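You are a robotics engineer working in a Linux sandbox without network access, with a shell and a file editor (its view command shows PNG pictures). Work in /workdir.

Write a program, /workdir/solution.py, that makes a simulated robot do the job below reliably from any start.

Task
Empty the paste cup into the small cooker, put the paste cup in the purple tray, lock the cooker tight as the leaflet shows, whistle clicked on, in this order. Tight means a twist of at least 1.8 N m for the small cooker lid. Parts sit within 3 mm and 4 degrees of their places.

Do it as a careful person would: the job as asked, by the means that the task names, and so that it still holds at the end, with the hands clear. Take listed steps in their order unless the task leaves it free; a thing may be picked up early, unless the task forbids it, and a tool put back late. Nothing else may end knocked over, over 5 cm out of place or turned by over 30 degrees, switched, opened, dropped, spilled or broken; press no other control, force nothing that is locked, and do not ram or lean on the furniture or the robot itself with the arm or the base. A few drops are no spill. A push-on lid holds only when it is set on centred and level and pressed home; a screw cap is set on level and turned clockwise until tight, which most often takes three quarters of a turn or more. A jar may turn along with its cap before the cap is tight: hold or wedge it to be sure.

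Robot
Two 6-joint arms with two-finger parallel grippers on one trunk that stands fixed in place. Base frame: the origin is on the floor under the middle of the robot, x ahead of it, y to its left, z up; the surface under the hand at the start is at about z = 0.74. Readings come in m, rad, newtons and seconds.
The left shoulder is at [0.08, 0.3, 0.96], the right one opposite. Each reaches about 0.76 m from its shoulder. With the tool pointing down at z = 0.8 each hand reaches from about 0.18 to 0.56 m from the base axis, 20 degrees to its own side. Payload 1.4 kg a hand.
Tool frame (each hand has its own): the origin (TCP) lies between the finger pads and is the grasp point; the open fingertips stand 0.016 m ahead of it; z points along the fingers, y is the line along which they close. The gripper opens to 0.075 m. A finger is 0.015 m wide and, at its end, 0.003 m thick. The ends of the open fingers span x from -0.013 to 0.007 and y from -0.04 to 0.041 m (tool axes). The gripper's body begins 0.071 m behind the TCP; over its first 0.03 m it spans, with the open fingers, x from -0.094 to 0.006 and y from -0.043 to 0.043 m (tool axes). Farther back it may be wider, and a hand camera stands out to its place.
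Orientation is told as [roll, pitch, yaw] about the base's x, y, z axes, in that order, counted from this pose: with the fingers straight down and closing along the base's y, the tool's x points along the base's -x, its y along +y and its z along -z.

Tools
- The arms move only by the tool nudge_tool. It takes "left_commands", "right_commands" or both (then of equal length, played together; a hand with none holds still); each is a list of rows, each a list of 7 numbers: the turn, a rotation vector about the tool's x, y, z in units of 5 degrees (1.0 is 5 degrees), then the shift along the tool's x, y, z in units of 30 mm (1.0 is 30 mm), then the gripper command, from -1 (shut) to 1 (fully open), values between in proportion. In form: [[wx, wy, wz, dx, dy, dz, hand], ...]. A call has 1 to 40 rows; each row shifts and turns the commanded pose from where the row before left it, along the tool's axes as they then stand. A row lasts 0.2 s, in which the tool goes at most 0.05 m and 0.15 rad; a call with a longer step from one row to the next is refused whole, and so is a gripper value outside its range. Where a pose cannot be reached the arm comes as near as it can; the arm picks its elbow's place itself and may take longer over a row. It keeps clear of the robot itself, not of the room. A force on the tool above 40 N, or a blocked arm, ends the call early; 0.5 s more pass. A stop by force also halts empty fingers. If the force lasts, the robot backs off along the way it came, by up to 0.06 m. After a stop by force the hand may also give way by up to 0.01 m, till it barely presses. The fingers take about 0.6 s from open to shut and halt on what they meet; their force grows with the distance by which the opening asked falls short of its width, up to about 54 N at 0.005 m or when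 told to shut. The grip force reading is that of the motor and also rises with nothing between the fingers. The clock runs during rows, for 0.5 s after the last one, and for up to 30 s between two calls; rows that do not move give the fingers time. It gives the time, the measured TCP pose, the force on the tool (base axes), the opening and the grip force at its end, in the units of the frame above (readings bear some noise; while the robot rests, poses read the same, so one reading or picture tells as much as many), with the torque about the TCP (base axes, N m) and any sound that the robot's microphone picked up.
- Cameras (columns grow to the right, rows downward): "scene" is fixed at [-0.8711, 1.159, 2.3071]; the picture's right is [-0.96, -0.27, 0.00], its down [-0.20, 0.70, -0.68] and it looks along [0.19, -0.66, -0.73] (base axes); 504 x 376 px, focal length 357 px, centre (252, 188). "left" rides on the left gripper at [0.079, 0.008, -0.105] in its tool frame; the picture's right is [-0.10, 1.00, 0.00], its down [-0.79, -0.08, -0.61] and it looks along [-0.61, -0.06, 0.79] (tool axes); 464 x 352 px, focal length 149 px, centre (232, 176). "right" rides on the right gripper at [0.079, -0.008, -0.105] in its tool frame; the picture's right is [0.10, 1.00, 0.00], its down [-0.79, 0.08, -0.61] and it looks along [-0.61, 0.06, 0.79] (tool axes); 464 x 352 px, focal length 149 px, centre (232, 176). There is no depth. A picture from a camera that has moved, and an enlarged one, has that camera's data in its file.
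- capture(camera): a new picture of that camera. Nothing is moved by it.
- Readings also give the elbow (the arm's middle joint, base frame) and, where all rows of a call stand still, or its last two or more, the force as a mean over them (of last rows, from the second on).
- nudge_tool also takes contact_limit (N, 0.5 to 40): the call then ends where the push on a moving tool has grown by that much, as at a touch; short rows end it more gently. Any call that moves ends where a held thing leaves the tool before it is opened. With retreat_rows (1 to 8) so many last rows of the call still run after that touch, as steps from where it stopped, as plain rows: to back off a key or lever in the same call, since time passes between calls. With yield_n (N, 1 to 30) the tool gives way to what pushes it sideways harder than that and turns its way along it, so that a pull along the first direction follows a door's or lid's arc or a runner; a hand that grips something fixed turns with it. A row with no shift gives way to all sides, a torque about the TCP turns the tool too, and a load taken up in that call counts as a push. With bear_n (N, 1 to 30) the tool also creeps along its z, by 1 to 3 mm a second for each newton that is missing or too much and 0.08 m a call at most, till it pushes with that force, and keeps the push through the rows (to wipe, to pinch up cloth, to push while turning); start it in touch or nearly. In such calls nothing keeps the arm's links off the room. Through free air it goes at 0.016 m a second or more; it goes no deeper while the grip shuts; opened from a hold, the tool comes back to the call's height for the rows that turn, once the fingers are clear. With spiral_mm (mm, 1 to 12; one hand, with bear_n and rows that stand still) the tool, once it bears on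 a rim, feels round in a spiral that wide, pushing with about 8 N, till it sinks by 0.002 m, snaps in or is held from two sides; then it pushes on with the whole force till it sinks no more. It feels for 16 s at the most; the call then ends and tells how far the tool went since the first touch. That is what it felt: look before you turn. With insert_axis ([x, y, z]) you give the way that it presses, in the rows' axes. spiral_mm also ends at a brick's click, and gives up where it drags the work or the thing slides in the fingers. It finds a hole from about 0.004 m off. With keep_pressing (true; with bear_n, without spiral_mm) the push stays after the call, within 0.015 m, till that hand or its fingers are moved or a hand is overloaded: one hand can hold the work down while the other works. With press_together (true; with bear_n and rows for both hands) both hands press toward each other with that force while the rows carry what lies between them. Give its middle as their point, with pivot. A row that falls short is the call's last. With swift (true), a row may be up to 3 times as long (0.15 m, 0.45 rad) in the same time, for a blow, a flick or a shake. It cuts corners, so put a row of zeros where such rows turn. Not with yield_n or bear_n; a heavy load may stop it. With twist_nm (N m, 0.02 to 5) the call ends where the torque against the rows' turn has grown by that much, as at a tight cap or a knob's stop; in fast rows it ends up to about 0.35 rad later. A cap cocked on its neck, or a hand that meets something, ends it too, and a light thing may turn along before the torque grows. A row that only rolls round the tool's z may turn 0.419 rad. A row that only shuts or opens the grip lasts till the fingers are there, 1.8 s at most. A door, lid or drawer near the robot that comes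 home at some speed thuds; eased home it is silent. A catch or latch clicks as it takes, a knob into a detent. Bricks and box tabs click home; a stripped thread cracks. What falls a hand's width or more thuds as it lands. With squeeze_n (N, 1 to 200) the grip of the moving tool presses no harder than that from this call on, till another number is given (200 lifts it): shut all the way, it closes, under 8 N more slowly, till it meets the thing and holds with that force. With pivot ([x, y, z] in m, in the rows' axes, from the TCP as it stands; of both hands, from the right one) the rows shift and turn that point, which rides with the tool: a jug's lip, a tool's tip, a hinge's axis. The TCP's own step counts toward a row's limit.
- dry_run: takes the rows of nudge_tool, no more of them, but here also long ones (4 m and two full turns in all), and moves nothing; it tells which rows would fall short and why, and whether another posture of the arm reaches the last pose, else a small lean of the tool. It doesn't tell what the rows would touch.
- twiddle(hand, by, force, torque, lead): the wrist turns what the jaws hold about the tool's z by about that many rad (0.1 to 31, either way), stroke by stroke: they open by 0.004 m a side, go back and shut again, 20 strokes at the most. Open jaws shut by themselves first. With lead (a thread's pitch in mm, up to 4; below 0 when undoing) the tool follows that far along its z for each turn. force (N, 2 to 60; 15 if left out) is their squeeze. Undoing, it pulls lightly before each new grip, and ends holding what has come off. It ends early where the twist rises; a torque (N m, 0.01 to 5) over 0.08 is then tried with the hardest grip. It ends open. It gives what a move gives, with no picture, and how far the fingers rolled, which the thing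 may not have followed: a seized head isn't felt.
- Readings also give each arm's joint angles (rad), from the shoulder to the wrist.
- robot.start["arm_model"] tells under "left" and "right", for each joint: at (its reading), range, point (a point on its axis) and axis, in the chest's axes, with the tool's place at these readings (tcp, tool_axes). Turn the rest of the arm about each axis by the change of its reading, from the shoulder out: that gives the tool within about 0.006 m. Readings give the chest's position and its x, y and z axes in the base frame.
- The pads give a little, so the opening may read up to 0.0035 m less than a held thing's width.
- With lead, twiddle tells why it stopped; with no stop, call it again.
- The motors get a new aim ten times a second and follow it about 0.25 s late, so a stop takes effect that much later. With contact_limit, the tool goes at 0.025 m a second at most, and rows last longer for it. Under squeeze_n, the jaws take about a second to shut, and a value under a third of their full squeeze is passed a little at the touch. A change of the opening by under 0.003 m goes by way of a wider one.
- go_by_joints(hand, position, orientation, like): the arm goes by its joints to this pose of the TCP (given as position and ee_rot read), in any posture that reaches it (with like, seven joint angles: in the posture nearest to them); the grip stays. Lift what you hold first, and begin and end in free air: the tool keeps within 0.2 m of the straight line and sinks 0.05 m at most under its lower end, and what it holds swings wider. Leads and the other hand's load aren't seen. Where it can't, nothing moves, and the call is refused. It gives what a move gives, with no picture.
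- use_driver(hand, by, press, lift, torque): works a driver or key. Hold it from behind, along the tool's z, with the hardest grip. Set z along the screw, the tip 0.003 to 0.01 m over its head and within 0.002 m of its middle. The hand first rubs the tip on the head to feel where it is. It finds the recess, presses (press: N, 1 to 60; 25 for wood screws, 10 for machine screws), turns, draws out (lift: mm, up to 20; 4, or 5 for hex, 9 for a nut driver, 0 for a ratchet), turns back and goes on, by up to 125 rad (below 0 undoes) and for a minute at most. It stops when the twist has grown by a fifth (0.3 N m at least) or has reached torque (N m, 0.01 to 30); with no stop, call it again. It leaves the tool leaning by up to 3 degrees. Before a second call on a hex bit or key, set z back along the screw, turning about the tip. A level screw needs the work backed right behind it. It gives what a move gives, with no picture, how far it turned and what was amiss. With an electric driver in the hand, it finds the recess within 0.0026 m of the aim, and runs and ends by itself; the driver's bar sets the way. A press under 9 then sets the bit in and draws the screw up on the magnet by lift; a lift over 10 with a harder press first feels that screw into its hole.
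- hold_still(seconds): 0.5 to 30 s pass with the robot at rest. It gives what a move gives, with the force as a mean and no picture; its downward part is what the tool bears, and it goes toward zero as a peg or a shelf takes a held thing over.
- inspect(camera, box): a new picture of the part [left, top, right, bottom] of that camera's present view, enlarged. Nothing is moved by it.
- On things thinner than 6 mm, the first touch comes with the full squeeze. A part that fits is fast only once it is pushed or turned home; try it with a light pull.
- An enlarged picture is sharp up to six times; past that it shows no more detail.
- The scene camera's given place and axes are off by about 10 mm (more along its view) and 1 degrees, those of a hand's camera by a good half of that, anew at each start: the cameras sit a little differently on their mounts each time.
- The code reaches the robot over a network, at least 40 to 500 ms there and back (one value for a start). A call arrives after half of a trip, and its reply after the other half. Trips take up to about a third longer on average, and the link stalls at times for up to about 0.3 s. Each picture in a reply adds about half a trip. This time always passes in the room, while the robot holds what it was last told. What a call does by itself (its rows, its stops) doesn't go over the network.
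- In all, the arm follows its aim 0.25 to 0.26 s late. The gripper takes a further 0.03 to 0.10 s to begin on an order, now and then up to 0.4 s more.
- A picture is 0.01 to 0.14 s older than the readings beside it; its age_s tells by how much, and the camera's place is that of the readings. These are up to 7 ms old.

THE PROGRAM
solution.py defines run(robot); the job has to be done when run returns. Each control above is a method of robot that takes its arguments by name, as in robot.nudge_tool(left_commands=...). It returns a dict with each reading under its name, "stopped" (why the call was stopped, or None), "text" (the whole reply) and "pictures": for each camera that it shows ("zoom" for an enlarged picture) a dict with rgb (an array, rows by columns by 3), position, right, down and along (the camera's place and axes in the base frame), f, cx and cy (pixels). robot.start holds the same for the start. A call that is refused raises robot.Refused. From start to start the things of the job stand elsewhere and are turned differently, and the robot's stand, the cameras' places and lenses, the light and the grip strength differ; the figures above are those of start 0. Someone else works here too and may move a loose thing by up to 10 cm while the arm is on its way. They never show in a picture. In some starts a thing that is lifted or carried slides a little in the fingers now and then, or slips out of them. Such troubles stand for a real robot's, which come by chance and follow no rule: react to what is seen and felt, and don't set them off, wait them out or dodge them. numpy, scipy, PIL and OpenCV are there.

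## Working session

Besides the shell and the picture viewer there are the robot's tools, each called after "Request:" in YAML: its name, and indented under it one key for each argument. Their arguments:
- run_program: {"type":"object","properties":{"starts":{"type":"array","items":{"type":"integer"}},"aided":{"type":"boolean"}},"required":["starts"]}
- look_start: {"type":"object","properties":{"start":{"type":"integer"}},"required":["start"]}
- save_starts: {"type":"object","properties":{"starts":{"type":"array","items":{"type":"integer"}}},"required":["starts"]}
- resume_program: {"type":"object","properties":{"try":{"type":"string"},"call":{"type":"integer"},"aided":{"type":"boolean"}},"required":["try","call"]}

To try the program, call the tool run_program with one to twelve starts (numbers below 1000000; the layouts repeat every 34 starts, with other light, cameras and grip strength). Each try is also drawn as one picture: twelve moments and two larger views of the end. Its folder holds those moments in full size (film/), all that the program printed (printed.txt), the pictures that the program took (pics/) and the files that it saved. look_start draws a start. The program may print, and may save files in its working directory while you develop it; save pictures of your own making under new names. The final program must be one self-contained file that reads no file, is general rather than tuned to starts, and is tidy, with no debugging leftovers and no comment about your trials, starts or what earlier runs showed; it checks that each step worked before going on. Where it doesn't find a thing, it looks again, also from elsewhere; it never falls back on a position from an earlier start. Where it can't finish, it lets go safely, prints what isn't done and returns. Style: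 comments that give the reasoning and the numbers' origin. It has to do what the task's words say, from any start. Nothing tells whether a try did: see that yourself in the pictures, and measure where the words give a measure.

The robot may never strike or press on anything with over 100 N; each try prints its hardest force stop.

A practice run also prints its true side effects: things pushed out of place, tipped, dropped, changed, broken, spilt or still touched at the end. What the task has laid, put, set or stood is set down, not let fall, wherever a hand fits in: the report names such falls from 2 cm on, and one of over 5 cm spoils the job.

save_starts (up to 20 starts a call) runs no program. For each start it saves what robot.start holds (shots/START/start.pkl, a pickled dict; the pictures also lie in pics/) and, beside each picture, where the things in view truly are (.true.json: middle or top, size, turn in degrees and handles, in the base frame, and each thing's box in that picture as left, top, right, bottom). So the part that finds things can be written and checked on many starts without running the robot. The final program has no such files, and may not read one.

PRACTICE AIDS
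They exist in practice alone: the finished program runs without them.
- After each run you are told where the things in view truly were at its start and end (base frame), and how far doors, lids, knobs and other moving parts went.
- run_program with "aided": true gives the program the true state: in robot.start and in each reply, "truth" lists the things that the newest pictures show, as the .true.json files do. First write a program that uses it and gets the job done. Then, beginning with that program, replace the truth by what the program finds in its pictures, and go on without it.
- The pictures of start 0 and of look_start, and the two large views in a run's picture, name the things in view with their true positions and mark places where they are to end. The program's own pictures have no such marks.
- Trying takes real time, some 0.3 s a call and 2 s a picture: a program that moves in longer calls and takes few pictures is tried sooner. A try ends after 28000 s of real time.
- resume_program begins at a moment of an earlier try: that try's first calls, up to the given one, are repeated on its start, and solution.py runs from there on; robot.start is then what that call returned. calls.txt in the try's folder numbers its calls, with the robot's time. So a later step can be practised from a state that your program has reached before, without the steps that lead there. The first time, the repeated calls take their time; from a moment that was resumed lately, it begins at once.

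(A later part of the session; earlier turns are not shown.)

View /workdir/tmp/m.png

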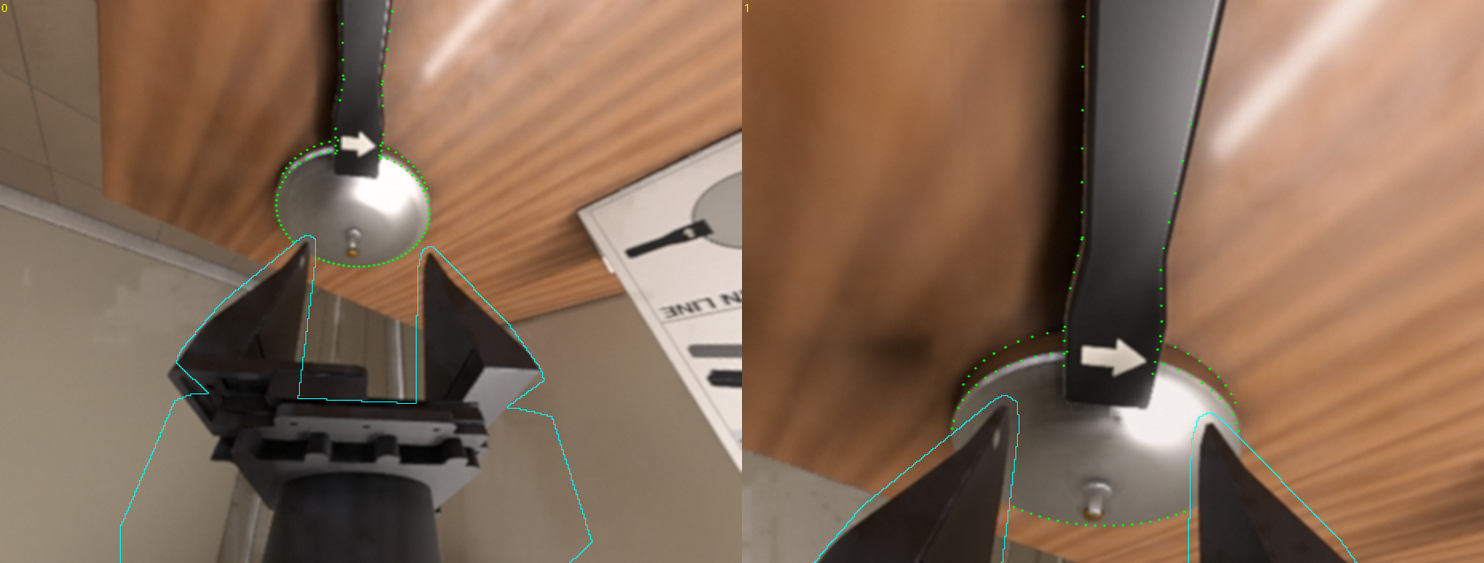

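```bash
cd /workdir && wc -l src/*.py && cat src/00_head.py src/10_geometry.py src/20_arm.py
```

```text
   19 src/00_head.py
   83 src/10_geometry.py
  236 src/20_arm.py
  278 src/30_things.py
  365 src/40_vision.py
  327 src/50_plan.py
  289 src/60_hands.py
  223 src/70_job.py
 1820 total
"""Load and lock a small pressure cooker with two arms and their hand cameras."""
import itertools

import cv2
import numpy as np
from scipy.linalg import null_space
from scipy.spatial.distance import cdist
from scipy.spatial.transform import Rotation

TABLE = 0.74  # height of the table top, from the robot's description
DEG = np.pi / 180


class Trouble(Exception):
    """A step did not go as planned. The work goes on with a fresh look, from the step `redo` if one is named."""

    def __init__(self, what, redo=None):
        super().__init__(what)
        self.redo = redo
# ------------------------------------------------------------------ geometry
# Poses are 4 x 4 matrices; all helpers also take stacks of them.

def turn(axis, angle):
    """A rotation about the x (0), y (1) or z (2) axis."""
    angle = np.asarray(angle, float)
    pose = np.tile(np.eye(4), angle.shape + (1, 1))
    i, j = (axis + 1) % 3, (axis + 2) % 3
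    pose[..., i, i] = pose[..., j, j] = np.cos(angle)
    pose[..., j, i] = np.sin(angle)
    pose[..., i, j] = -np.sin(angle)
    return pose


def vectors(*parts):
    return np.stack(np.broadcast_arrays(*parts), -1).astype(float)


def shift(x=0.0, y=0.0, z=0.0):
    offset = vectors(x, y, z)
    pose = np.tile(np.eye(4), offset.shape[:-1] + (1, 1))
    pose[..., :3, 3] = offset
    return pose


def upright(x, y, z, yaw=0.0):
    return shift(x, y, z) @ turn(2, yaw)


def small_move(step):
    """The pose for a rotation vector and a shift, given as six numbers."""
    step = np.asarray(step, float)
    pose = shift(*np.moveaxis(step[..., 3:], -1, 0))
    pose[..., :3, :3] = Rotation.from_rotvec(step[..., :3]).as_matrix()
    return pose


def invert(pose):
    return np.linalg.inv(pose)


def difference(a, b):
    """Rotation vector and shift that lead from a to b, in a's axes."""
    step = invert(a) @ b
    return np.concatenate([Rotation.from_matrix(step[..., :3, :3]).as_rotvec(), step[..., :3, 3]], -1)


def place(pose, points):
    """Points given in the pose's frame, in its parent's frame."""
    return points @ np.swapaxes(pose[..., :3, :3], -1, -2) + pose[..., None, :3, 3]


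def origin(pose):
    return pose[..., :3, 3]


def heading(pose):
    return np.arctan2(pose[..., 1, 0], pose[..., 0, 0])


def lean(pose):
    return np.arccos(np.clip(pose[..., 2, 2], -1, 1))


def length(vector):
    return np.linalg.norm(vector, axis=-1)


def unit(vector):
    return vector / (length(vector)[..., None] + 1e-12)


def screws(axes, points):
    """Columns (spin, velocity at the base origin) for unit turns about lines."""
    return np.hstack([axes, np.cross(points, axes)]).T


DOWN = turn(1, np.pi)  # the tool's axes with the fingers straight down


def hand(x, y, z, yaw, tilt):
    """A tool pose whose fingers point `tilt` off straight down, toward `yaw`."""
    return upright(x, y, z, yaw) @ turn(1, -np.asarray(tilt)) @ DOWN
# ---------------------------------------------------------------------- arms

JOINTS = [0, 1, 3, 4, 5, 6]  # of the seven reported joints, the third is fixed
OPEN = 0.075
# How far a joint rests behind its command after a move (friction over stiffness), and its stiffness in
# N m per rad. Both come from the joints' step responses; the lag is refined while the arm works.
LAG = np.array([0.4, 1.1, 0.85, 0.9, 0.6, 0.6]) * DEG
STIFFNESS = np.array([80.0, 80.0, 80.0, 10.0, 10.0, 10.0])
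SCATTER = 0.7 * DEG  # sticking and slipping never changes the lag by more than this
SHOULDER = np.eye(6)[1]  # a positive turn of it lowers the hand


class Arm:
    """Kinematics and command state of one arm.

    Joint angles are base, shoulder, elbow, wrist pitch, wrist yaw and roll. They are always the true
    ones: the motors' readings plus `offset`, which the cameras calibrate.
    """

    def __init__(self, start, name):
        self.name = name
        self.side = 1 if name == "left" else -1
        model, chest = start["arm_model"][name], np.array(start["chest position"])
        point, axis = np.array(model["point"])[JOINTS] + chest, np.array(model["axis"])[JOINTS]
        tool = shift(*(chest + model["tcp"]))
        tool[:3, :3] = Rotation.from_matrix(np.transpose(model["tool_axes"])).as_matrix()
        wrist = point[5] + axis[5] * ((point[4] - point[5]) @ axis[5])  # where the last two axes cross
        self.base = np.r_[point[0, :2], point[1, 2]]
        self.links = length(np.diff([self.base, *point[1:4], wrist], axis=0))
        self.wrist_to_tool = (origin(tool) - wrist) @ tool[:3, :3]
        self.offset = np.zeros(6)
        # The model's readings and ranges, carried over to the angles used here.
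        self.q = self.solve(tool)
        self.sign = np.sign((self.screws()[:3].T * axis).sum(1))
        self.zero = self.q - self.sign * np.array(model["at"])[JOINTS]
        self.limits = np.sort(self.zero + self.sign * np.array(model["range"])[JOINTS].T, axis=0)
        self.limits[0, 2] = 15 * DEG  # a straighter elbow has no reach left to correct with
        self.read(start)
        self.command = self.q.copy()
        self.opening = OPEN
        self.lag, self.bias = LAG.copy(), np.zeros(6)  # the bias is the lead that the arm's own weight takes
        self.load = np.zeros(4)  # weight in N and its centre in tool axes
        self.travel = 0.0  # joint travel since the last calibration
        # The camera's nominal mount, from the robot's description.
        along = np.array([-0.610, -0.060 * self.side, 0.790])
        right = np.array([-0.060 * self.side, 0.610, 0.0])
        self.mount = shift(0.0792, 0.0079 * self.side, -0.1048)
        self.mount[:3, :3] = np.transpose([v / length(v) for v in (right, np.cross(along, right), along)])

    def read(self, reply):
        """Take the joints from the reported tool pose, which has finer digits than the joint readings."""
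        pose = shift(*reply[self.name + "_position"])
        pose[:3, :3] = Rotation.from_euler("xyz", reply[self.name + "_ee_rot"]).as_matrix()
        self.q = self.solve(pose @ DOWN) + self.offset
        self.width = reply[self.name + "_width"]
        self.wrench = np.r_[reply[self.name + "_wrist_torque"],
                            reply.get(self.name + "_mean force", reply[self.name + "_contact_force"])]

    def chain(self, q):
        """The tool pose, and the places of base, shoulder, elbow, wrist pitch joint and wrist centre."""
        base, shoulder, elbow, pitch, yaw, roll = np.moveaxis(q, -1, 0)
        slope = vectors(0, shoulder, shoulder + elbow, shoulder + elbow + pitch + np.pi / 2)
        out, drop = (np.cumsum(np.insert(self.links * f(slope), 0, 0, axis=-1), -1) for f in (np.cos, np.sin))
        points = self.base + vectors(out * np.cos(base)[..., None], out * np.sin(base)[..., None], -drop)
        tool = turn(2, base) @ turn(1, shoulder + elbow + pitch) @ turn(0, yaw) @ DOWN @ turn(2, roll)
        tool[..., :3, 3] = points[..., 4, :] + tool[..., :3, :3] @ self.wrist_to_tool
        return tool, points

    def tool(self, q=None):
        return self.chain(self.q if q is None else q)[0]

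    def camera(self):
        return self.tool() @ self.mount

    def solve(self, tool):
        """Joint angles for tool poses, elbow up. A pose out of reach gives a straight elbow."""
        x, y, z = np.moveaxis(origin(tool) - tool[..., :3, :3] @ self.wrist_to_tool - self.base, -1, 0)
        base = np.arctan2(y, x)
        seen = turn(2, -base) @ tool
        slope, yaw = np.arctan2(-seen[..., 0, 2], -seen[..., 2, 2]), np.arcsin(np.clip(seen[..., 1, 2], -1, 1))
        roll = heading(DOWN @ turn(0, -yaw) @ turn(1, -slope) @ seen)
        first, upper, fore, last = self.links
        out, drop = np.hypot(x, y) - first + last * np.sin(slope), -z - last * np.cos(slope)
        elbow = np.arccos(np.clip((out**2 + drop**2 - upper**2 - fore**2) / (2 * upper * fore), -1, 1))
        shoulder = np.arctan2(drop, out) - np.arctan2(fore * np.sin(elbow), upper + fore * np.cos(elbow))
        return vectors(base, shoulder, elbow, slope - shoulder - elbow, yaw, roll)

    def slack(self, q):
        """The angle by which a posture stays inside the joint ranges; negative if it does not."""
        q = q - self.offset
        return np.minimum(q - self.limits[0], self.limits[1] - q).min(-1)

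    def screws(self, q=None):
        q = self.q if q is None else q
        tool, points = self.chain(q)
        link = turn(2, q[0]) @ turn(1, q[1:4].sum())
        axes = np.array([[0, 0, 1], link[:3, 1], link[:3, 1], link[:3, 1], link[:3, 0], tool[:3, 2]])
        return screws(axes, points[[0, 1, 2, 3, 4, 4]])

    def jacobian(self, q, point):
        """The velocity of a point on the tool (tool axes) for each joint."""
        twist, at = self.screws(q), place(self.tool(q), np.array([point]))[0]
        return twist[3:] + np.cross(twist[:3].T, at).T

    def deflection(self, q, force, point):
        """How far the command must lead the joints for a point on the tool to exert a force."""
        return force @ self.jacobian(q, point) / STIFFNESS

    def sag(self, q):
        return self.deflection(q, np.array([0, 0, self.load[0]]), self.load[1:])

    def lead(self):
        """How far the command leads each joint, beyond what the weights take."""
        return self.command - (self.q - self.offset) - self.sag(self.q) - self.bias

    def aim(self, q, lead=0.0):
        """The command for a posture. With no lead, friction holds the joints equally well both ways."""
        return np.clip(q - self.offset + self.sag(q) + self.bias + lead, *self.limits)

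    def commands(self, path):
        """Commands that make the soft, sticky joints follow a path, and how each joint is driven at its end.

        A joint only moves once its command leads it by the friction lag, so the lead swings over to that
        lag as soon as the path asks for about 0.15 degrees in a new direction.
        """
        last, lead, commands, driven = self.q, self.lead(), [], np.zeros(6)
        for q in path:
            change, last = q - last, q
            lead = lead + 14 * change
            driven = np.where(abs(change) < 1e-9, driven, np.sign(lead) * (abs(lead) >= self.lag))
            lead = np.clip(lead, -self.lag, self.lag)
            commands.append(self.aim(q, lead))
        return np.array(commands), driven

    def learn(self, driven):
        """After a move through free air, each driven joint shows its lag. What is no mere scatter counts in full."""
        surprise = (self.lead() - driven * self.lag) * abs(driven)
        scatter = np.clip(surprise, -SCATTER, SCATTER)
        self.bias = self.bias + surprise - 0.7 * scatter
        self.lag = np.clip(self.lag + 0.1 * scatter * driven, 0.6 * LAG, 1.6 * LAG)


def paced(arm, path, pace):
    """Resample a joint path into rows that start and end gently; pace 1 is about 0.2 m a second."""
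    tools = arm.tool(path)
    steps = difference(tools[:-1], tools[1:])
    cost = np.max([length(steps[:, :3]) / 0.13, length(steps[:, 3:]) / 0.04,
                   abs(np.diff(path, axis=0)).max(1) / 0.16], axis=0) + 1e-9
    way = np.r_[0, np.cumsum(cost)]
    count = int(way[-1] / pace) + 3
    speed = np.minimum(np.minimum(np.arange(count) + 1, count - np.arange(count)), 3)
    marks = np.cumsum(speed) / speed.sum() * way[-1]
    return np.transpose([np.interp(marks, way, joint) for joint in path.T])


class Motors:
    """Sends joint commands to the robot as rows and keeps the arms' readings up to date."""

    def __init__(self, robot):
        self.robot = robot
        self.arms = [Arm(robot.start, name) for name in ("left", "right")]
        self.heard = ""

    def take(self, reply):
        for arm in self.arms:
            before = arm.q
            arm.read(reply)
            arm.travel += abs(arm.q - before).max()
        self.heard += " ".join(line for line in reply["text"].splitlines() if "heard" in line)

    def send(self, commands, rest=1, stray=12 * DEG):
        """Play {arm: joint commands} together, then rest for some rows."""
        count = max(map(len, commands.values())) + rest
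        poses = {}
        for arm, goals in commands.items():
            goals = np.vstack([arm.command, *goals])
            poses[arm] = arm.tool(goals[np.minimum(np.arange(count + 1), len(goals) - 1)])
            arm.command = goals[-1]
        steps = {arm: difference(pose[:-1], pose[1:]) for arm, pose in poses.items()}
        # A row may turn 0.15 rad and go 0.05 m; longer ones are cut into equal parts.
        parts = np.max([np.maximum(length(s[:, :3]) / 0.145, length(s[:, 3:]) / 0.048) for s in steps.values()], 0)
        rows = {arm: [] for arm in steps}
        for arm, (index, n) in itertools.product(steps, enumerate(parts.astype(int) + 1)):
            spin, way = steps[arm][index, :3] / n, steps[arm][index, 3:] / n
            for part in range(n):
                along = Rotation.from_rotvec(-spin * part).apply(way)
                rows[arm].append(np.r_[spin / (5 * DEG), along / 0.03, 2 * arm.opening / OPEN - 1].tolist())
        for first in range(0, len(rows[arm]), 40):
            reply = self.robot.nudge_tool(**{a.name + "_commands": r[first:first + 40] for a, r in rows.items()})
            self.take(reply)
            if reply["stopped"]:
                self.give_up(commands, "the arm was stopped: " + reply["stopped"])
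        # An arm that keeps clear of the robot falls short without a stop.
        if any(abs(arm.command - arm.q + arm.offset).max() > stray for arm in commands):
            self.give_up(commands, "the arm fell short")

    def give_up(self, arms, why):
        """After a stop the robot takes its command back to about where the arm stands."""
        for arm in arms:
            arm.command = arm.aim(arm.q)
        raise Trouble(why)

    def follow(self, paths, pace=1.0, touch=False):
        """Move along {arm: joint path}. With `touch` the arm may end in contact, which teaches nothing."""
        plans = {arm: arm.commands(paced(arm, np.vstack([arm.q, path]), pace)) for arm, path in paths.items()}
        self.send({arm: plan[0] for arm, plan in plans.items()})
        if not touch:
            for arm, (_, driven) in plans.items():
                arm.learn(driven)

    def adjust(self, arm, change):
        """Move joints by tiny angles: each must first take up its friction lag in that direction."""
        way, lead = np.sign(change), arm.lead()
        lead = np.where(way == 0, lead, way * np.maximum(0.9 * arm.lag, way * lead))
        self.send({arm: [arm.aim(arm.q + change, lead)]})
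        arm.learn(way)

    def sink(self, arm, point, depth):
        """Lower a point of the tool at 2 cm a second with the shoulder alone.

        Whatever friction does, the point then stays on one known arc. Each millimetre that it is
        stopped short presses with about 0.4 N.
        """
        angles = np.linspace(0, -depth / arm.jacobian(arm.q, point)[2, 1], int(abs(depth) / 0.004) + 2)
        self.send({arm: [arm.aim(arm.q + angle * SHOULDER, arm.lag * SHOULDER) for angle in angles]})

    def lean(self, arm, load):
        """Change the upward force that the arm exerts (N, and its point in tool axes), in a few even steps."""
        before, arm.load = arm.sag(arm.q), load
        goal = np.clip(arm.command + arm.sag(arm.q) - before, *arm.limits)
        self.send({arm: np.linspace(arm.command, goal, 5)[1:]})

    def jaws(self, arm, opening):
        """Set the opening while the arm rests without pushing."""
        arm.opening = opening
        self.send({arm: [arm.aim(arm.q)]}, rest=3)
```

```bash
cd /workdir && cat src/30_things.py src/40_vision.py
```

```text
# -------------------------------------------------------------------- things
# Each thing has its frame at the middle of its foot, with x along its handle. Sizes are the parts' own,
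# measured on them.

GREY, PURPLE, YELLOW, STEEL, RED, DARK, WHITE, GLOSS, ANY = range(9)  # colour features; ANY expects nothing


def ring(radius, z, count):
    angle = (np.arange(count) + 0.5) * 2 * np.pi / count
    return vectors(radius * np.cos(angle), radius * np.sin(angle), z)


class Drum:
    """An upright cylinder, or a ring if it has a hole."""

    def __init__(self, radius, low, high, hole=-1.0):
        self.radius, self.low, self.high, self.hole = radius, low, high, hole

    def sideways(self, x, y):
        out = np.hypot(x, y)
        return np.maximum(out - self.radius, self.hole - out)

    def distance(self, points):
        side = self.sideways(points[..., 0], points[..., 1])
        level = np.maximum(points[..., 2] - self.high, self.low - points[..., 2])
        return np.hypot(np.maximum(side, 0), np.maximum(level, 0)) + np.minimum(np.maximum(side, level), 0)

    def skin(self):
        count = int(self.radius / 0.003) + 6
        return np.vstack([ring(self.radius, z, count) for z in (self.low, self.high)])


class Block(Drum):
    """A box, given by its spans along x and y."""

    def __init__(self, xs, ys, low, high):
        self.xs, self.ys, self.low, self.high = xs, ys, low, high

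    def sideways(self, x, y):
        x, y = np.maximum(self.xs[0] - x, x - self.xs[1]), np.maximum(self.ys[0] - y, y - self.ys[1])
        return np.hypot(np.maximum(x, 0), np.maximum(y, 0)) + np.minimum(np.maximum(x, y), 0)

    def skin(self):
        return np.array(list(itertools.product(np.linspace(*self.xs, 6), self.ys, (self.low, self.high))))


# An outline is a function of the eye's place in the thing's frame. It gives one row for each edge point:
# the point, the outward normal, the tangent, the feature found inside, and how far inside to test it.

def edge_rows(points, normals, tangents, feature, inset):
    points, normals, tangents = np.broadcast_arrays(points, normals, tangents)
    return np.hstack([points, normals, tangents, np.tile([feature, inset], (len(points), 1))])


def wall(points, normals, high, feature, inset):
    """An upright wall's outline is its foot where it faces the eye, and its top where it faces away."""
    def outline(eye):
        facing = ((eye - points) * normals).sum(1) > 0
        seen = np.c_[points[:, :2], np.where(facing == (eye[2] > points[:, 2]), points[:, 2], high)]
        return edge_rows(seen, normals, np.cross([0, 0, 1], normals), feature, inset)
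    return outline


def arc(radius, z, feature, inset, count=40):
    """The foot of a round wall, on the side that faces the eye."""
    def outline(eye):
        angle = np.arctan2(eye[1], eye[0]) + np.linspace(-0.9, 0.9, count) * np.arccos(min(radius / length(eye[:2]), 1))
        normals = vectors(np.cos(angle), np.sin(angle), 0)
        rows = edge_rows(radius * normals + [0, 0, z], normals, np.cross([0, 0, 1], normals), feature, inset)
        return rows if length(eye[:2]) > 0.4 * abs(eye[2] - z) + radius else rows[:0]  # hidden from above
    return outline


def circle(radius, low, high, feature, inset, count=60, hole=False):
    return wall(ring(radius, low, count), ring(-1.0 if hole else 1.0, 0, count), high, feature, inset)


def border(corners, feature, inset, spacing=0.008):
    """A wall through corners (x, y, low, high) that run anticlockwise, and its mirror image about x."""
    corners, points, normals = np.array(corners), [], []
    for a, b in zip(corners, corners[1:]):
        count = int(length((b - a)[:2]) / spacing) + 1
        points += [a + (b - a) * (i + 0.5) / count for i in range(count)]
        normals += [np.array([b[1] - a[1], a[0] - b[0], 0]) / length((b - a)[:2])] * count
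    points, normals = np.vstack([points, np.multiply(points, [1, -1, 1, 1])]), np.array(normals)
    return wall(points[:, :3], np.vstack([normals, normals * [1, -1, 1]]), points[:, 3], feature, inset)


def flanks(radius, low, high):
    """The two lines at which a round wall turns away from the eye."""
    def outline(eye):
        half = np.arccos(min(radius / length(eye[:2]), 1))
        angle = np.arctan2(eye[1], eye[0]) + np.repeat([-half, half], 5)
        normals, z = vectors(np.cos(angle), np.sin(angle), 0), np.tile(np.linspace(low, high, 5), 2)
        rows = edge_rows(radius * normals + vectors(0, 0, z), normals, [0, 0, 1], ANY, 0.004)
        return rows if length(eye[:2]) > 0.6 * abs(eye[2] - high) + radius else rows[:0]  # too short from above
    return outline


def silhouette(profile, feature, inset, count):
    """The outline of a convex turned shape from any side; its profile is given as corners (radius, z)."""
    corners = np.vstack([ring(radius, z, 48) for radius, z in profile])

    def outline(eye):
        rays, sight = corners - eye, corners.mean(0) - eye
        flat = rays @ null_space(sight[None]) / (rays @ sight)[:, None]
        hull = cv2.convexHull(flat.astype(np.float32), returnPoints=False)[:, 0]
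        hull = np.r_[hull, hull[0]]
        way = np.r_[0, np.cumsum(length(np.diff(flat[hull], axis=0)))]
        at = np.interp((np.arange(count) + 0.5) / count * way[-1], way, np.arange(len(hull)))
        first, second = corners[hull[at.astype(int)]], corners[hull[at.astype(int) + 1]]
        points = first + (at % 1)[:, None] * (second - first)
        return edge_rows(points, points - corners.mean(0), unit(second - first), feature, inset)
    return outline


class Thing:
    """A part with its shape for planning (`solids`), for finding (`spots`) and for measuring (`edges`).

    `spots` are (feature, points, weight) that do not depend on how it is turned. `pose` is relative to
    `parent`: an arm's tool, another thing, or None for the base frame.
    """

    def __init__(self, name, solids, spots, edges, turns=False, weight=0.0, centre=(0, 0, 0)):
        self.name, self.solids, self.spots, self.edges, self.turns = name, solids, spots, edges, turns
        self.weight, self.centre = weight, np.array([centre], float)
        self.pose, self.parent, self.hidden = None, None, False
        self.skin = np.vstack([solid.skin() for solid in solids]) if solids else None
        self.size = length(self.skin).max() if solids else 0.0

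    def world(self):
        if self.parent is None:
            return self.pose
        return (self.parent.tool() if isinstance(self.parent, Arm) else self.parent.world()) @ self.pose

    def holder(self):
        return self.parent if isinstance(self.parent, Arm) else None

    def outline(self, eye):
        """All edge rows, with their normals turned square to the line of sight."""
        rows = np.vstack([edge(eye) for edge in self.edges])
        square = unit(np.cross(rows[:, 6:9], rows[:, :3] - eye))
        rows[:, 3:6] = square * np.sign((square * rows[:, 3:6]).sum(1))[:, None]
        return rows

    def distance(self, points):
        return np.min([solid.distance(points) for solid in self.solids], axis=0)


TRAY_FLOOR = 0.004
TRAY_HALF = np.array([0.11, 0.155])
GASKET_REST = 0.014  # the gasket waits on four posts in the tray
GASKET_RADIUS = 0.0765  # of the middle of its section
POT_TOP = 0.108
GASKET_SEAT = 0.105  # the ledge inside the pot's rim
LID_SEAT = 0.098  # the skirt of a seated lid reaches 10 mm below the pot's rim
WHISTLE_SEAT = 0.037  # above the lid's foot
HANDLE_END = 0.2138


def handle(low, high):
    """Solids and outline of the long handle, which the pot and the lid have alike."""
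    corners = [(HANDLE_END, 0), (HANDLE_END, 0.0085), (0.2072, 0.0139), (0.14, 0.0124), (0.115, 0.0177), (0.09, 0.0184)]
    return ([Block((0.071, 0.125), (-0.0185, 0.0185), low, high), Block((0.12, HANDLE_END), (-0.014, 0.014), low, high)],
            border([(x, y, low, high) for x, y in corners], GLOSS, 0.005))


def make_things():
    # Upright steel walls mirror the table, so only their upper faces look grey.
    blocks, edge = handle(0.0737, 0.0888)
    pot = Thing(
        "pot",
        [Drum(0.076, 0, 0.1), Drum(0.0845, 0.101, 0.108), Block((-0.104, -0.075), (-0.023, 0.023), 0.077, 0.086), *blocks],
        [(GREY, ring(0.079, 0.107, 24), 1), (GREY, ring(0.06, 0.107, 12), -0.4), (GREY, ring(0.098, 0.107, 16), -0.6)],
        [circle(0.0842, 0.1075, 0.108, GREY, 0.004), circle(0.0738, 0.1028, 0.1056, GREY, 0.004, 48, hole=True), edge,
         flanks(0.0759, 0.015, 0.07), arc(0.0752, 0.0078, ANY, 0.004, 12),
         border([(-0.088, 0.023, 0.0783, 0.085), (-0.104, 0.023, 0.0783, 0.085), (-0.104, 0, 0.0783, 0.085)], GREY, 0.005)],
        turns=True)
    blocks, edge = handle(0.017, 0.0316)
    lid = Thing(
        "lid",
        [Drum(0.089, 0, 0.016), Drum(0.05, 0.01, 0.025), Drum(0.004, 0.02, 0.05),
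         Block((0.1, 0.195), (-0.0107, 0.0107), 0, 0.017), *blocks],
        [(GREY, ring(0.04, 0.025, 8), 0.4), (GREY, ring(0.074, 0.018, 20), 0.6), (GREY, ring(0.108, 0.006, 24), -1)],
        [circle(0.0866, 0.0131, 0.0167, GREY, 0.005, 72), arc(0.0882, 0, ANY, 0.004, 24), edge,
         border([(0.19, 0.0107, 0.001, 0.017), (0.11, 0.0107, 0.001, 0.017)], GLOSS, 0.005)],
        turns=True, weight=3.2, centre=(0.03, 0, 0.02))
    gasket = Thing(
        "gasket", [Drum(0.0805, 0, 0.006, hole=0.0725)],
        [(DARK, ring(GASKET_RADIUS, 0.003, 24), 1), (DARK, ring(0.063, 0.003, 12), -0.5),
         (DARK, ring(0.09, 0.003, 12), -0.5)],
        [circle(0.0805, 0.0005, 0.0041, DARK, 0.004), circle(0.0721, 0.0005, 0.0041, DARK, 0.004, hole=True)], weight=0.2)
    cup = Thing(
        "cup", [Drum(0.028, 0, 0.072)],
        [(YELLOW, ring(0.018, 0.072, 12), 1), (YELLOW, ring(0.038, 0.072, 12), -1)],
        [circle(0.0274, 0.0715, 0.0715, STEEL, 0.004, 36),
         silhouette([(0.0232, 0), (0.0247, 0.002), (0.0276, 0.0715)], STEEL, 0.004, 28)],
        weight=1.0, centre=(0, 0, 0.03))
    whistle = Thing(
        "whistle", [Drum(0.014, 0, 0.018), Drum(0.011, 0.018, 0.031)],
        [(RED, ring(0.006, 0.029, 6), 1), (RED, ring(0.024, 0.025, 10), -1)],
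        [silhouette([(0.0109, 0.0193), (0.0109, 0.029), (0.009, 0.0305), (0.003, 0.031)], RED, 0.004, 36),
         silhouette([(0.012, 0), (0.014, 0.003), (0.014, 0.015), (0.0109, 0.0193)], ANY, 0.004, 24)],
        weight=0.6, centre=(0, 0, 0.012))
    sides = [[(0.1092, 0), (0.1092, 0.14)], [(0.095, 0.1542), (-0.095, 0.1542)], [(-0.1092, 0.14), (-0.1092, 0)]]
    tray = Thing(
        "tray",
        [Block((x - 0.004, x + 0.004), (-0.155, 0.155), 0, 0.014) for x in (-0.106, 0.106)]
        + [Block((-0.11, 0.11), (y - 0.004, y + 0.004), 0, 0.014) for y in (-0.151, 0.151)],
        [(PURPLE, ring(r, 0, int(110 * r) + 3), 2.5 * r * (1 - (r / 0.18)**2)) for r in np.arange(0.015, 0.21, 0.02)],
        [border([(x, y, 0.009, 0.009) for x, y in side], PURPLE, 0.006, 0.012) for side in sides], turns=True)
    # The leaflet faces the robot and leans back from its foot. It is only ever an obstacle.
    across = np.linspace(-0.2, 0.2, 15)
    leaflet = Thing(
        "leaflet", [Block((x, 0.2), (-0.26, 0.26), 0, top) for x, top in ((0, 0.09), (0.03, 0.18), (0.06, 0.27))],
        [(WHITE, vectors(0.42 * z, across, z), 0.3) for z in (0.01, 0.05, 0.09, 0.13)]
        + [(WHITE, vectors(-0.012, across, 0), -0.8), (WHITE, vectors(0.004, [-0.23, 0.23], 0.008), -0.3)], [])
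    return tray, lid, pot, cup, gasket, whistle, leaflet


# A finger's section at some heights along the tool's z: its thickness at the camera's side (x = 5.6 mm)
# and the x of its far edge, in mm.
FINGER_Z = np.array([-62, -41, -33, -25, -17, -9, -1, 7, 13.4, 15.5])
FINGER_THICKNESS = np.array([22, 20.3, 17, 13.6, 10.1, 7.1, 5.8, 4.3, 3.1, 1.5])
FINGER_FAR = np.array([-85, -55, -47.3, -40.8, -34.3, -28.1, -21.5, -13.4, -6.9, -4.4])


def finger_edges(width, side, z):
    """Points on a finger's outer near edge, inner near edge and far edge."""
    inner = width * 500 - 0.12
    return [vectors(x, side * y, z) / 1000 for x, y in (
        (5.6, inner + np.interp(z, FINGER_Z, FINGER_THICKNESS)), (5.6, inner),
        (np.interp(z, FINGER_Z, FINGER_FAR), inner + 0.041 * (15 - z)))]


def make_fingers(arm):
    """The fingers as a thing of known place, by which the camera's mount is calibrated."""
    def outline(_):
        rows = []
        for side in (-1, 1):
            near = finger_edges(arm.width, side, np.linspace(-38, 12.5, 30))[0]
            far = finger_edges(arm.width, side, np.linspace(-23, 12, 22))[2]
            tip = vectors(0.0051, side * (arm.width / 2 + np.array([0.0006, 0.0009, 0.0012])), 0.016)
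            for points, normal in ((near, [0, side, 0]), (far, [0, -side, 0]), (tip, [0, 0, 1])):
                rows.append(edge_rows(points, normal, np.gradient(points, axis=0) * 1000, DARK, 0.0015))
        return np.vstack(rows)
    fingers = Thing("fingers", [], [], [outline])
    fingers.pose, fingers.parent = np.eye(4), arm
    return fingers


def balls(points, radius):
    return np.concatenate([points, np.broadcast_to(radius, points.shape[:-1])[..., None]], -1)


def hand_parts(width):
    """The hand as convex groups of balls (x, y, z, radius) in tool axes; the fingers come first."""
    parts = []
    for side in (-1, 1):
        outer, inner, far = finger_edges(width, side, FINGER_Z)
        parts.append(balls(np.vstack([outer, inner, far, (outer + far)[:5] / 2]), 0.0005))
    body = itertools.product(np.linspace(-0.08, -0.008, 4), np.linspace(-0.04, 0.04, 4), [-0.085])
    return parts + [balls(np.array(list(body)), 0.017), balls(vectors(-0.044, 0, [-0.115, -0.14, -0.166]), 0.034),
                    np.array([[0.086, 0, -0.113, 0.02], [0.055, 0, -0.125, 0.01], [0.025, 0, -0.125, 0.01]])]


def link_parts(joints):
    """Upper arm, forearm and wrist link as rows of balls in the base frame."""
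    parts = []
    for first, count, radius in ((1, 5, 0.04), (2, 7, 0.035), (3, 2, 0.038)):
        a, b = joints[..., first:first + 1, :], joints[..., first + 1:first + 2, :]
        parts.append(balls(a + (b - a) * np.linspace(0, 1, count)[:, None], radius))
    return parts


def arm_parts(arm, q, width):
    tool, joints = arm.chain(q)
    return [balls(place(tool, part[:, :3]), part[:, 3]) for part in hand_parts(width)] + link_parts(joints)
# -------------------------------------------------------------------- vision

class Picture:
    """A hand camera's picture, its colour features, and the parts of it that the arms cover."""

    def __init__(self, data, arm, arms):
        self.arm, self.focal, self.centre = arm, data["f"], np.array([data["cx"], data["cy"]])
        rgb = data["rgb"].astype(np.float32)
        self.size = np.array(rgb.shape[1::-1])
        self.colour = cv2.GaussianBlur(rgb / 255, (0, 0), 0.7)
        # Log ratios of the channels do not change with brightness; the added 12 calms the noise in the dark.
        # Wood has red/blue near e^0.8 and red/green near e^0.45; a colour cast moves these by about 0.1.
< truncated lines 291-394 >
...cov = np.zeros((6 * len(keys), 6 * len(keys)))
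        self.random = np.random.default_rng(0)
        self.lenses = motors.robot.start["pictures"]
        self.area = None  # corners of a part of the table that is known to be there
        for arm in self.arms:
            # The stated errors: 2 to 6 degrees for the hand, about 5 mm and 0.5 degrees for its camera.
            # Yet the fingertips are only some millimetres off, so the joints' errors largely cancel there.
            tip = arm.jacobian(arm.q, np.zeros(3))
            joints = self.slot[arm, "joints"]
            alone = np.array([0.8, 2.2, 2.2, 2.2, 2.2, 2.2]) * DEG
            self.cov[joints, joints] = np.linalg.inv(np.diag(alone**-2) + tip.T @ tip / 0.0035**2)
            self.loosen((arm, "mount"), spread(0.4, 0.4, 3.5, 6))

    def held(self, arm):
        return next((thing for thing in self.things if thing.parent is arm), None)

    def loosen(self, key, deviation):
        """Add to the uncertainty of a part of the state."""
        root = np.diag(deviation)
        if isinstance(key, Thing):
            root = adjoint(invert(key.pose)) @ root if key.holder() else root
            root[2] *= key.turns  # a round thing's spin neither shows nor matters
        self.cov[self.slot[key], self.slot[key]] += root @ root.T

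    def put(self, thing, pose, deviation, parent=None):
        """Start a thing's estimate anew at a pose in the base frame."""
        thing.parent, thing.pose = parent, np.eye(4)
        thing.pose = invert(thing.world()) @ pose
        self.cov[self.slot[thing]] = self.cov[:, self.slot[thing]] = 0
        self.loosen(thing, deviation)

    def motion(self, body):
        """How an arm's tool or a thing moves with each number of the state."""
        motion = np.zeros((6, len(self.cov)))
        if isinstance(body, Arm):
            motion[:, self.slot[body, "joints"]] = body.screws()
        elif body is not None:
            motion = self.motion(body.parent)
            if body in self.slot:
                motion[:, self.slot[body]] = adjoint(body.world())
        return motion

    def view_motion(self, arm, thing):
        """How a thing moves before a camera with each number of the state, in the thing's own axes."""
        camera = self.motion(arm)
        camera[:, self.slot[arm, "mount"]] = adjoint(arm.camera())
        return adjoint(invert(thing.world())) @ (self.motion(thing) - camera)

    def view_cov(self, arm, thing):
        motion = self.view_motion(arm, thing)
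        return motion @ self.cov @ motion.T

    def state(self):
        return [(arm.offset, arm.mount) for arm in self.arms], [thing.pose for thing in self.things]

    def set_state(self, state, change=None):
        change = np.zeros(len(self.cov)) if change is None else change
        for arm, (offset, mount) in zip(self.arms, state[0]):
            offset = offset + change[self.slot[arm, "joints"]]
            arm.q, arm.offset = arm.q + offset - arm.offset, offset
            arm.mount = mount @ small_move(change[self.slot[arm, "mount"]])
        for thing, pose in zip(self.things, state[1]):
            thing.pose = None if pose is None else pose @ small_move(change[self.slot[thing]])

    def visible(self, picture, thing, pose):
        """The outline rows of a thing at a pose that nothing hides, and their share of all rows."""
        eye = origin(picture.arm.camera())
        rows = thing.outline(place(invert(pose), eye[None])[0])
        pixels, depth = picture.project(invert(picture.arm.camera()) @ pose, rows[:, :3])
        shown = picture.shows(pixels, masked=bool(thing.solids)) & (depth > 0.02)
        points = place(pose, rows[:, :3])
        towards = (eye - points) / length(eye - points)[:, None]
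        rays = points[:, None] + towards[:, None] * np.r_[0.006:0.06:0.004, 0.06:0.2:0.008][:, None]
        front = ((eye - rays) * towards[:, None]).sum(-1) > 0
        for other in self.things if thing.solids else ():
            if other.pose is not None and other not in (self.tray, self.leaflet):
                gap = other.distance(place(invert(pose if other is thing else other.world()), rays))
                shown &= ~(front & (gap < (-0.002 if other is thing else 0.001))).any(1)
        return rows[shown], shown.mean()

    def match(self, picture, thing, pose, cov):
        """Search near a pose for the one whose outline fits the colours best. Gives it and its score."""
        rows, share = self.visible(picture, thing, pose)
        if share < 0.2:
            return pose, 0.0
        view, rows = invert(picture.arm.camera()) @ pose, rows[::1 + len(rows) // 100]
        values, axes = np.linalg.eigh(cov)
        scale = axes * np.sqrt(np.maximum(values, 0))
        # Cross-entropy search in units of the expected error, which also costs a little score.
        mean, root = np.zeros(6), 1.3 * np.eye(6)
        for count in (900, 500, 300, 200, 200):
            tries = mean + self.random.normal(size=(count, 6)) @ root.T
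            scores = picture.contrast(view @ small_move(tries @ scale.T), rows).mean(1)
            best = tries[np.argsort(0.004 * length(tries)**2 - scores)[:count // 15]]
            mean, root = best.mean(0), 1.15 * np.linalg.cholesky(np.cov(best.T) + 1e-6 * np.eye(6))
        return pose @ small_move(scale @ best[0]), picture.contrast(view @ small_move(scale @ best[0]), rows).mean()

    def fit(self, picture, thing, pose):
        """Update the filter from a thing's edges, first sought around `pose`.

        Gives the share of the outline that fits; or zero, and changes nothing, if that is too little.
        """
        arm, state, change = picture.arm, self.state(), np.zeros(len(self.cov))
        rows, _ = self.visible(picture, thing, pose)
        view = invert(arm.camera()) @ pose
        if len(rows) < 14:
            return 0.0
        blur = max(1.0, 0.0007 * picture.focal / np.median(picture.project(view, rows[:, :3])[1]))
        for reach in np.array([3, 3, 2, 2, 1.5, 1.5]) * blur:
            pixels, normal, clear = picture.find_edges(view, rows, reach)

            def misses(seen):
                return ((pixels - picture.project(seen, rows[:, :3])[0]) * normal).sum(-1)

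            # Edges are good to 0.3 px and shapes to 0.3 mm. Neighbouring points err alike, so a thing
            # counts as 30 points at most, and all of its edges may lie a little too far out together.
            noise = np.hypot(0.3, 0.0003 * picture.focal / picture.project(view, rows[:, :3])[1])
            weight = clear / (1 + (misses(view) / (0.4 * reach))**2) / noise**2 * min(1, 30 / len(rows))
            weights = np.diag(weight) - np.outer(weight, weight) / (weight.sum() + 1 / noise.mean()**2)
            for _ in range(2):
                view = invert(arm.camera()) @ thing.world()
                slopes = (misses(view) - misses(view @ small_move(1e-6 * np.eye(6)))).T / 1e-6
                slopes = slopes @ self.view_motion(arm, thing)
                gain = np.linalg.solve(np.eye(len(change)) + self.cov @ slopes.T @ weights @ slopes, self.cov)
                change = gain @ slopes.T @ weights @ (misses(view) + slopes @ change)
                self.set_state(state, change)
            view = invert(arm.camera()) @ thing.world()
        # Body and handle must each fit, else a thing that was turned would pass for unchanged.
        support, contrast = clear & (abs(misses(view)) < blur), picture.contrast(view, rows)
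        far = (length(rows[:, :2]) > 0.095) & thing.turns
        fits = all(support[part].mean() > 0.42 and support[part].mean() * contrast[part].mean() > 0.08
                   for part in (far, ~far) if part.sum() > 10)
        surprise = change @ np.linalg.pinv(self.cov, hermitian=True, rcond=1e-12) @ change
        self.note = [(round(support[part].mean(), 2), round(contrast[part].mean(), 2)) for part in (~far, far) if part.sum() > 10], round(surprise)
        if not fits or surprise > 40:  # six free numbers should give about 6
            self.set_state(state)
            return 0.0
        self.cov = (gain + gain.T) / 2
        return support.mean()

    def shoot(self, arm, box=None):
        reply = self.robot.capture(camera=arm.name) if box is None else self.robot.inspect(camera=arm.name, box=box)
        for each in self.arms:
            # The readings' errors change somewhat with posture and load.
            self.loosen((each, "joints"), np.full(6, 0.25 * DEG * np.sqrt(min(each.travel, 1.5))))
            each.travel = 0.0
        return Picture(next(iter(reply["pictures"].values())), arm, self.arms)

    def calibrate(self, arm):
        """Measure the camera's mount from the outline of the open fingers."""
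        picture, fingers = self.shoot(arm, [116, 120, 348, 296]), make_fingers(arm)
        pose, _ = self.match(picture, fingers, fingers.world(), self.view_cov(arm, fingers))
        return self.fit(picture, fingers, pose)

    def frame(self, arm, things):
        """The part of a camera's view that holds some things, enlarged four times at the most."""
        lens = self.lenses[arm.name]
        points = np.vstack([place(invert(arm.camera()) @ thing.world(), thing.skin) for thing in things])
        pixels = [lens["cx"], lens["cy"]] + lens["f"] * points[:, :2] / np.maximum(points[:, 2:], 0.03)
        size = np.array(lens["rgb"].shape[1::-1])
        low, high = np.clip([pixels.min(0) - 14, pixels.max(0) + 14], 0, size)
        half = size * np.clip(((high - low) / size).max(), 0.25, 1) / 2
        middle = np.clip((low + high) / 2, half, size - half)
        return [int(corner) for corner in (*(middle - half), *(middle + half))]

    def track(self, picture, thing, slacks):
        """Measure a thing close to where it is believed to be, allowing it each of some ever larger shifts.

        A larger shift is believed only if the outline then fits clearly better.
        """
        state, cov = self.state(), self.cov
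        best = 0.0, state, cov
        for rank, slack in enumerate(slacks):
            if best[0] < 0.95 - 0.08 * rank:
                self.cov = cov.copy()
                self.loosen(thing, slack)
                pose, score = self.match(picture, thing, thing.world(), self.view_cov(picture.arm, thing))
                merit = score > 0.11 and self.fit(picture, thing, pose) - 0.08 * rank
                if merit > best[0]:
                    best = merit, self.state(), self.cov
                self.set_state(state)
        self.set_state(best[1])
        self.cov = best[2]
        return best[0] > 0

    def floor(self, pose):
        """The height of the table or of the tray's floor under a pose."""
        inside = self.tray.pose is not None and (abs(origin(invert(self.tray.world()) @ pose)[:2]) < TRAY_HALF).all()
        return TABLE + TRAY_FLOOR * inside

    def candidates(self, picture, thing):
        """The few places at which the colours fit a thing best; close to its last place, if it has one."""
        camera, xs, ys = picture.arm.camera(), np.arange(0.15, 0.85, 0.006), np.arange(-0.8, 0.75, 0.006)
        poses, eye = shift(xs[:, None], ys, TABLE + GASKET_REST * (thing is self.gasket)), origin(camera)
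        # Seen more than about 50 degrees off the vertical, things are too flat to tell apart.
        near = length(origin(poses) - eye) < (1.6 if thing.edges else 2.2) * (eye[2] - TABLE)
        if thing.pose is not None:
            near &= length(origin(poses) - origin(thing.world())) < 0.25
        scores = np.zeros(near.shape, np.float32)
        scores[near] = picture.spot_score(invert(camera) @ poses[near], thing.spots)
        peaks = np.argwhere((scores == cv2.dilate(scores, np.ones((11, 11)))) & (scores > 0.2))
        found = []
        for i, j in sorted(peaks, key=lambda peak: -scores[tuple(peak)])[:8]:
            # The leaflet's drawings can look like the things, so what is seen against it does not count.
            top = origin(poses[i, j]) + [0, 0, 0 if thing.turns else thing.skin[:, 2].max()]
            sight = eye + (top - eye) * np.linspace(0.5, (eye[2] - TABLE) / (eye[2] - top[2]), 30)[:, None]
            if self.leaflet.pose is None or self.leaflet.distance(place(invert(self.leaflet.pose), sight)).min() > 0.002:
                found.append((scores[i, j], poses[i, j]))
        return [pose for score, pose in found[:3] if score > found[0][0] - 0.25]

    def detect(self, picture, thing):
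        """Search the whole picture for a thing and start its estimate anew. Most of it has to show."""
        before, camera = (thing.pose, thing.parent, self.cov.copy()), picture.arm.camera()
        # All else stands level on its floor, but the gasket may be on its posts, off them, or askew.
        rest = spread(1.5, 0, 0, 6) if thing is self.gasket else spread(0.2, 0, 0, 0.3)
        found = []
        for pose in self.candidates(picture, thing):
            if thing in (self.cup, self.whistle):
                pose = shift(*origin(pose)[:2], self.floor(pose))
            if thing.turns:
                turned = pose @ turn(2, np.arange(0, 360, 4) * DEG)
                outlines = [thing.outline(origin(eye)) for eye in invert(turned) @ camera]
                pose = turned[np.argmax([
                    picture.contrast(view, rows, 1.5) @ picture.shows(picture.project(view, rows[:, :3])[0])
                    for view, rows in zip(invert(camera) @ turned, outlines)])]
            self.put(thing, pose, np.zeros(6))
            if not thing.edges:
                return True
            cov = self.view_cov(picture.arm, thing)
            cov[3:5], cov[:, 3:5] = 0, 0  # the search has already taken up the camera's sideways error
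            found.append((*self.match(picture, thing, pose, cov + np.diag((rest + spread(0, 4, 12 if thing is self.tray else 7, 0))**2)), pose[2, 3]))
        pose, score, height = max(found, key=lambda each: each[1], default=(None, 0, 0))
        if score > (0.8 if thing is self.tray else 0.4):
            self.put(thing, upright(*origin(pose)[:2], height, heading(pose)), rest + spread(0, 10, 50, 0))
            rows, share = self.visible(picture, thing, pose)
            whole = share > 0.55 and (not thing.turns or (rows[:, 0] > 0.095).sum() > 14)
            if whole and self.fit(picture, thing, pose):
                return True
        thing.pose, thing.parent, self.cov = before
        return False

    def find(self, picture, thing):
        """Measure a thing if it is as it was or has shifted a little; else, if it should show, search for it."""
        if thing.pose is None:
            return self.detect(picture, thing)
        if thing.holder():
            return self.track(picture, thing, [slip(0.7, 0.3), slip(4, 3), slip(12, 9)])
        share = self.visible(picture, thing, thing.world())[1]
        slacks = [spread(0, 0.3, 0.4, 0), spread(0.5, 4, 5, 0.5)][:int(share > 0.3) + int(share > 0.45)]
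        return self.track(picture, thing, slacks) or share > 0.45 and self.detect(picture, thing)
```

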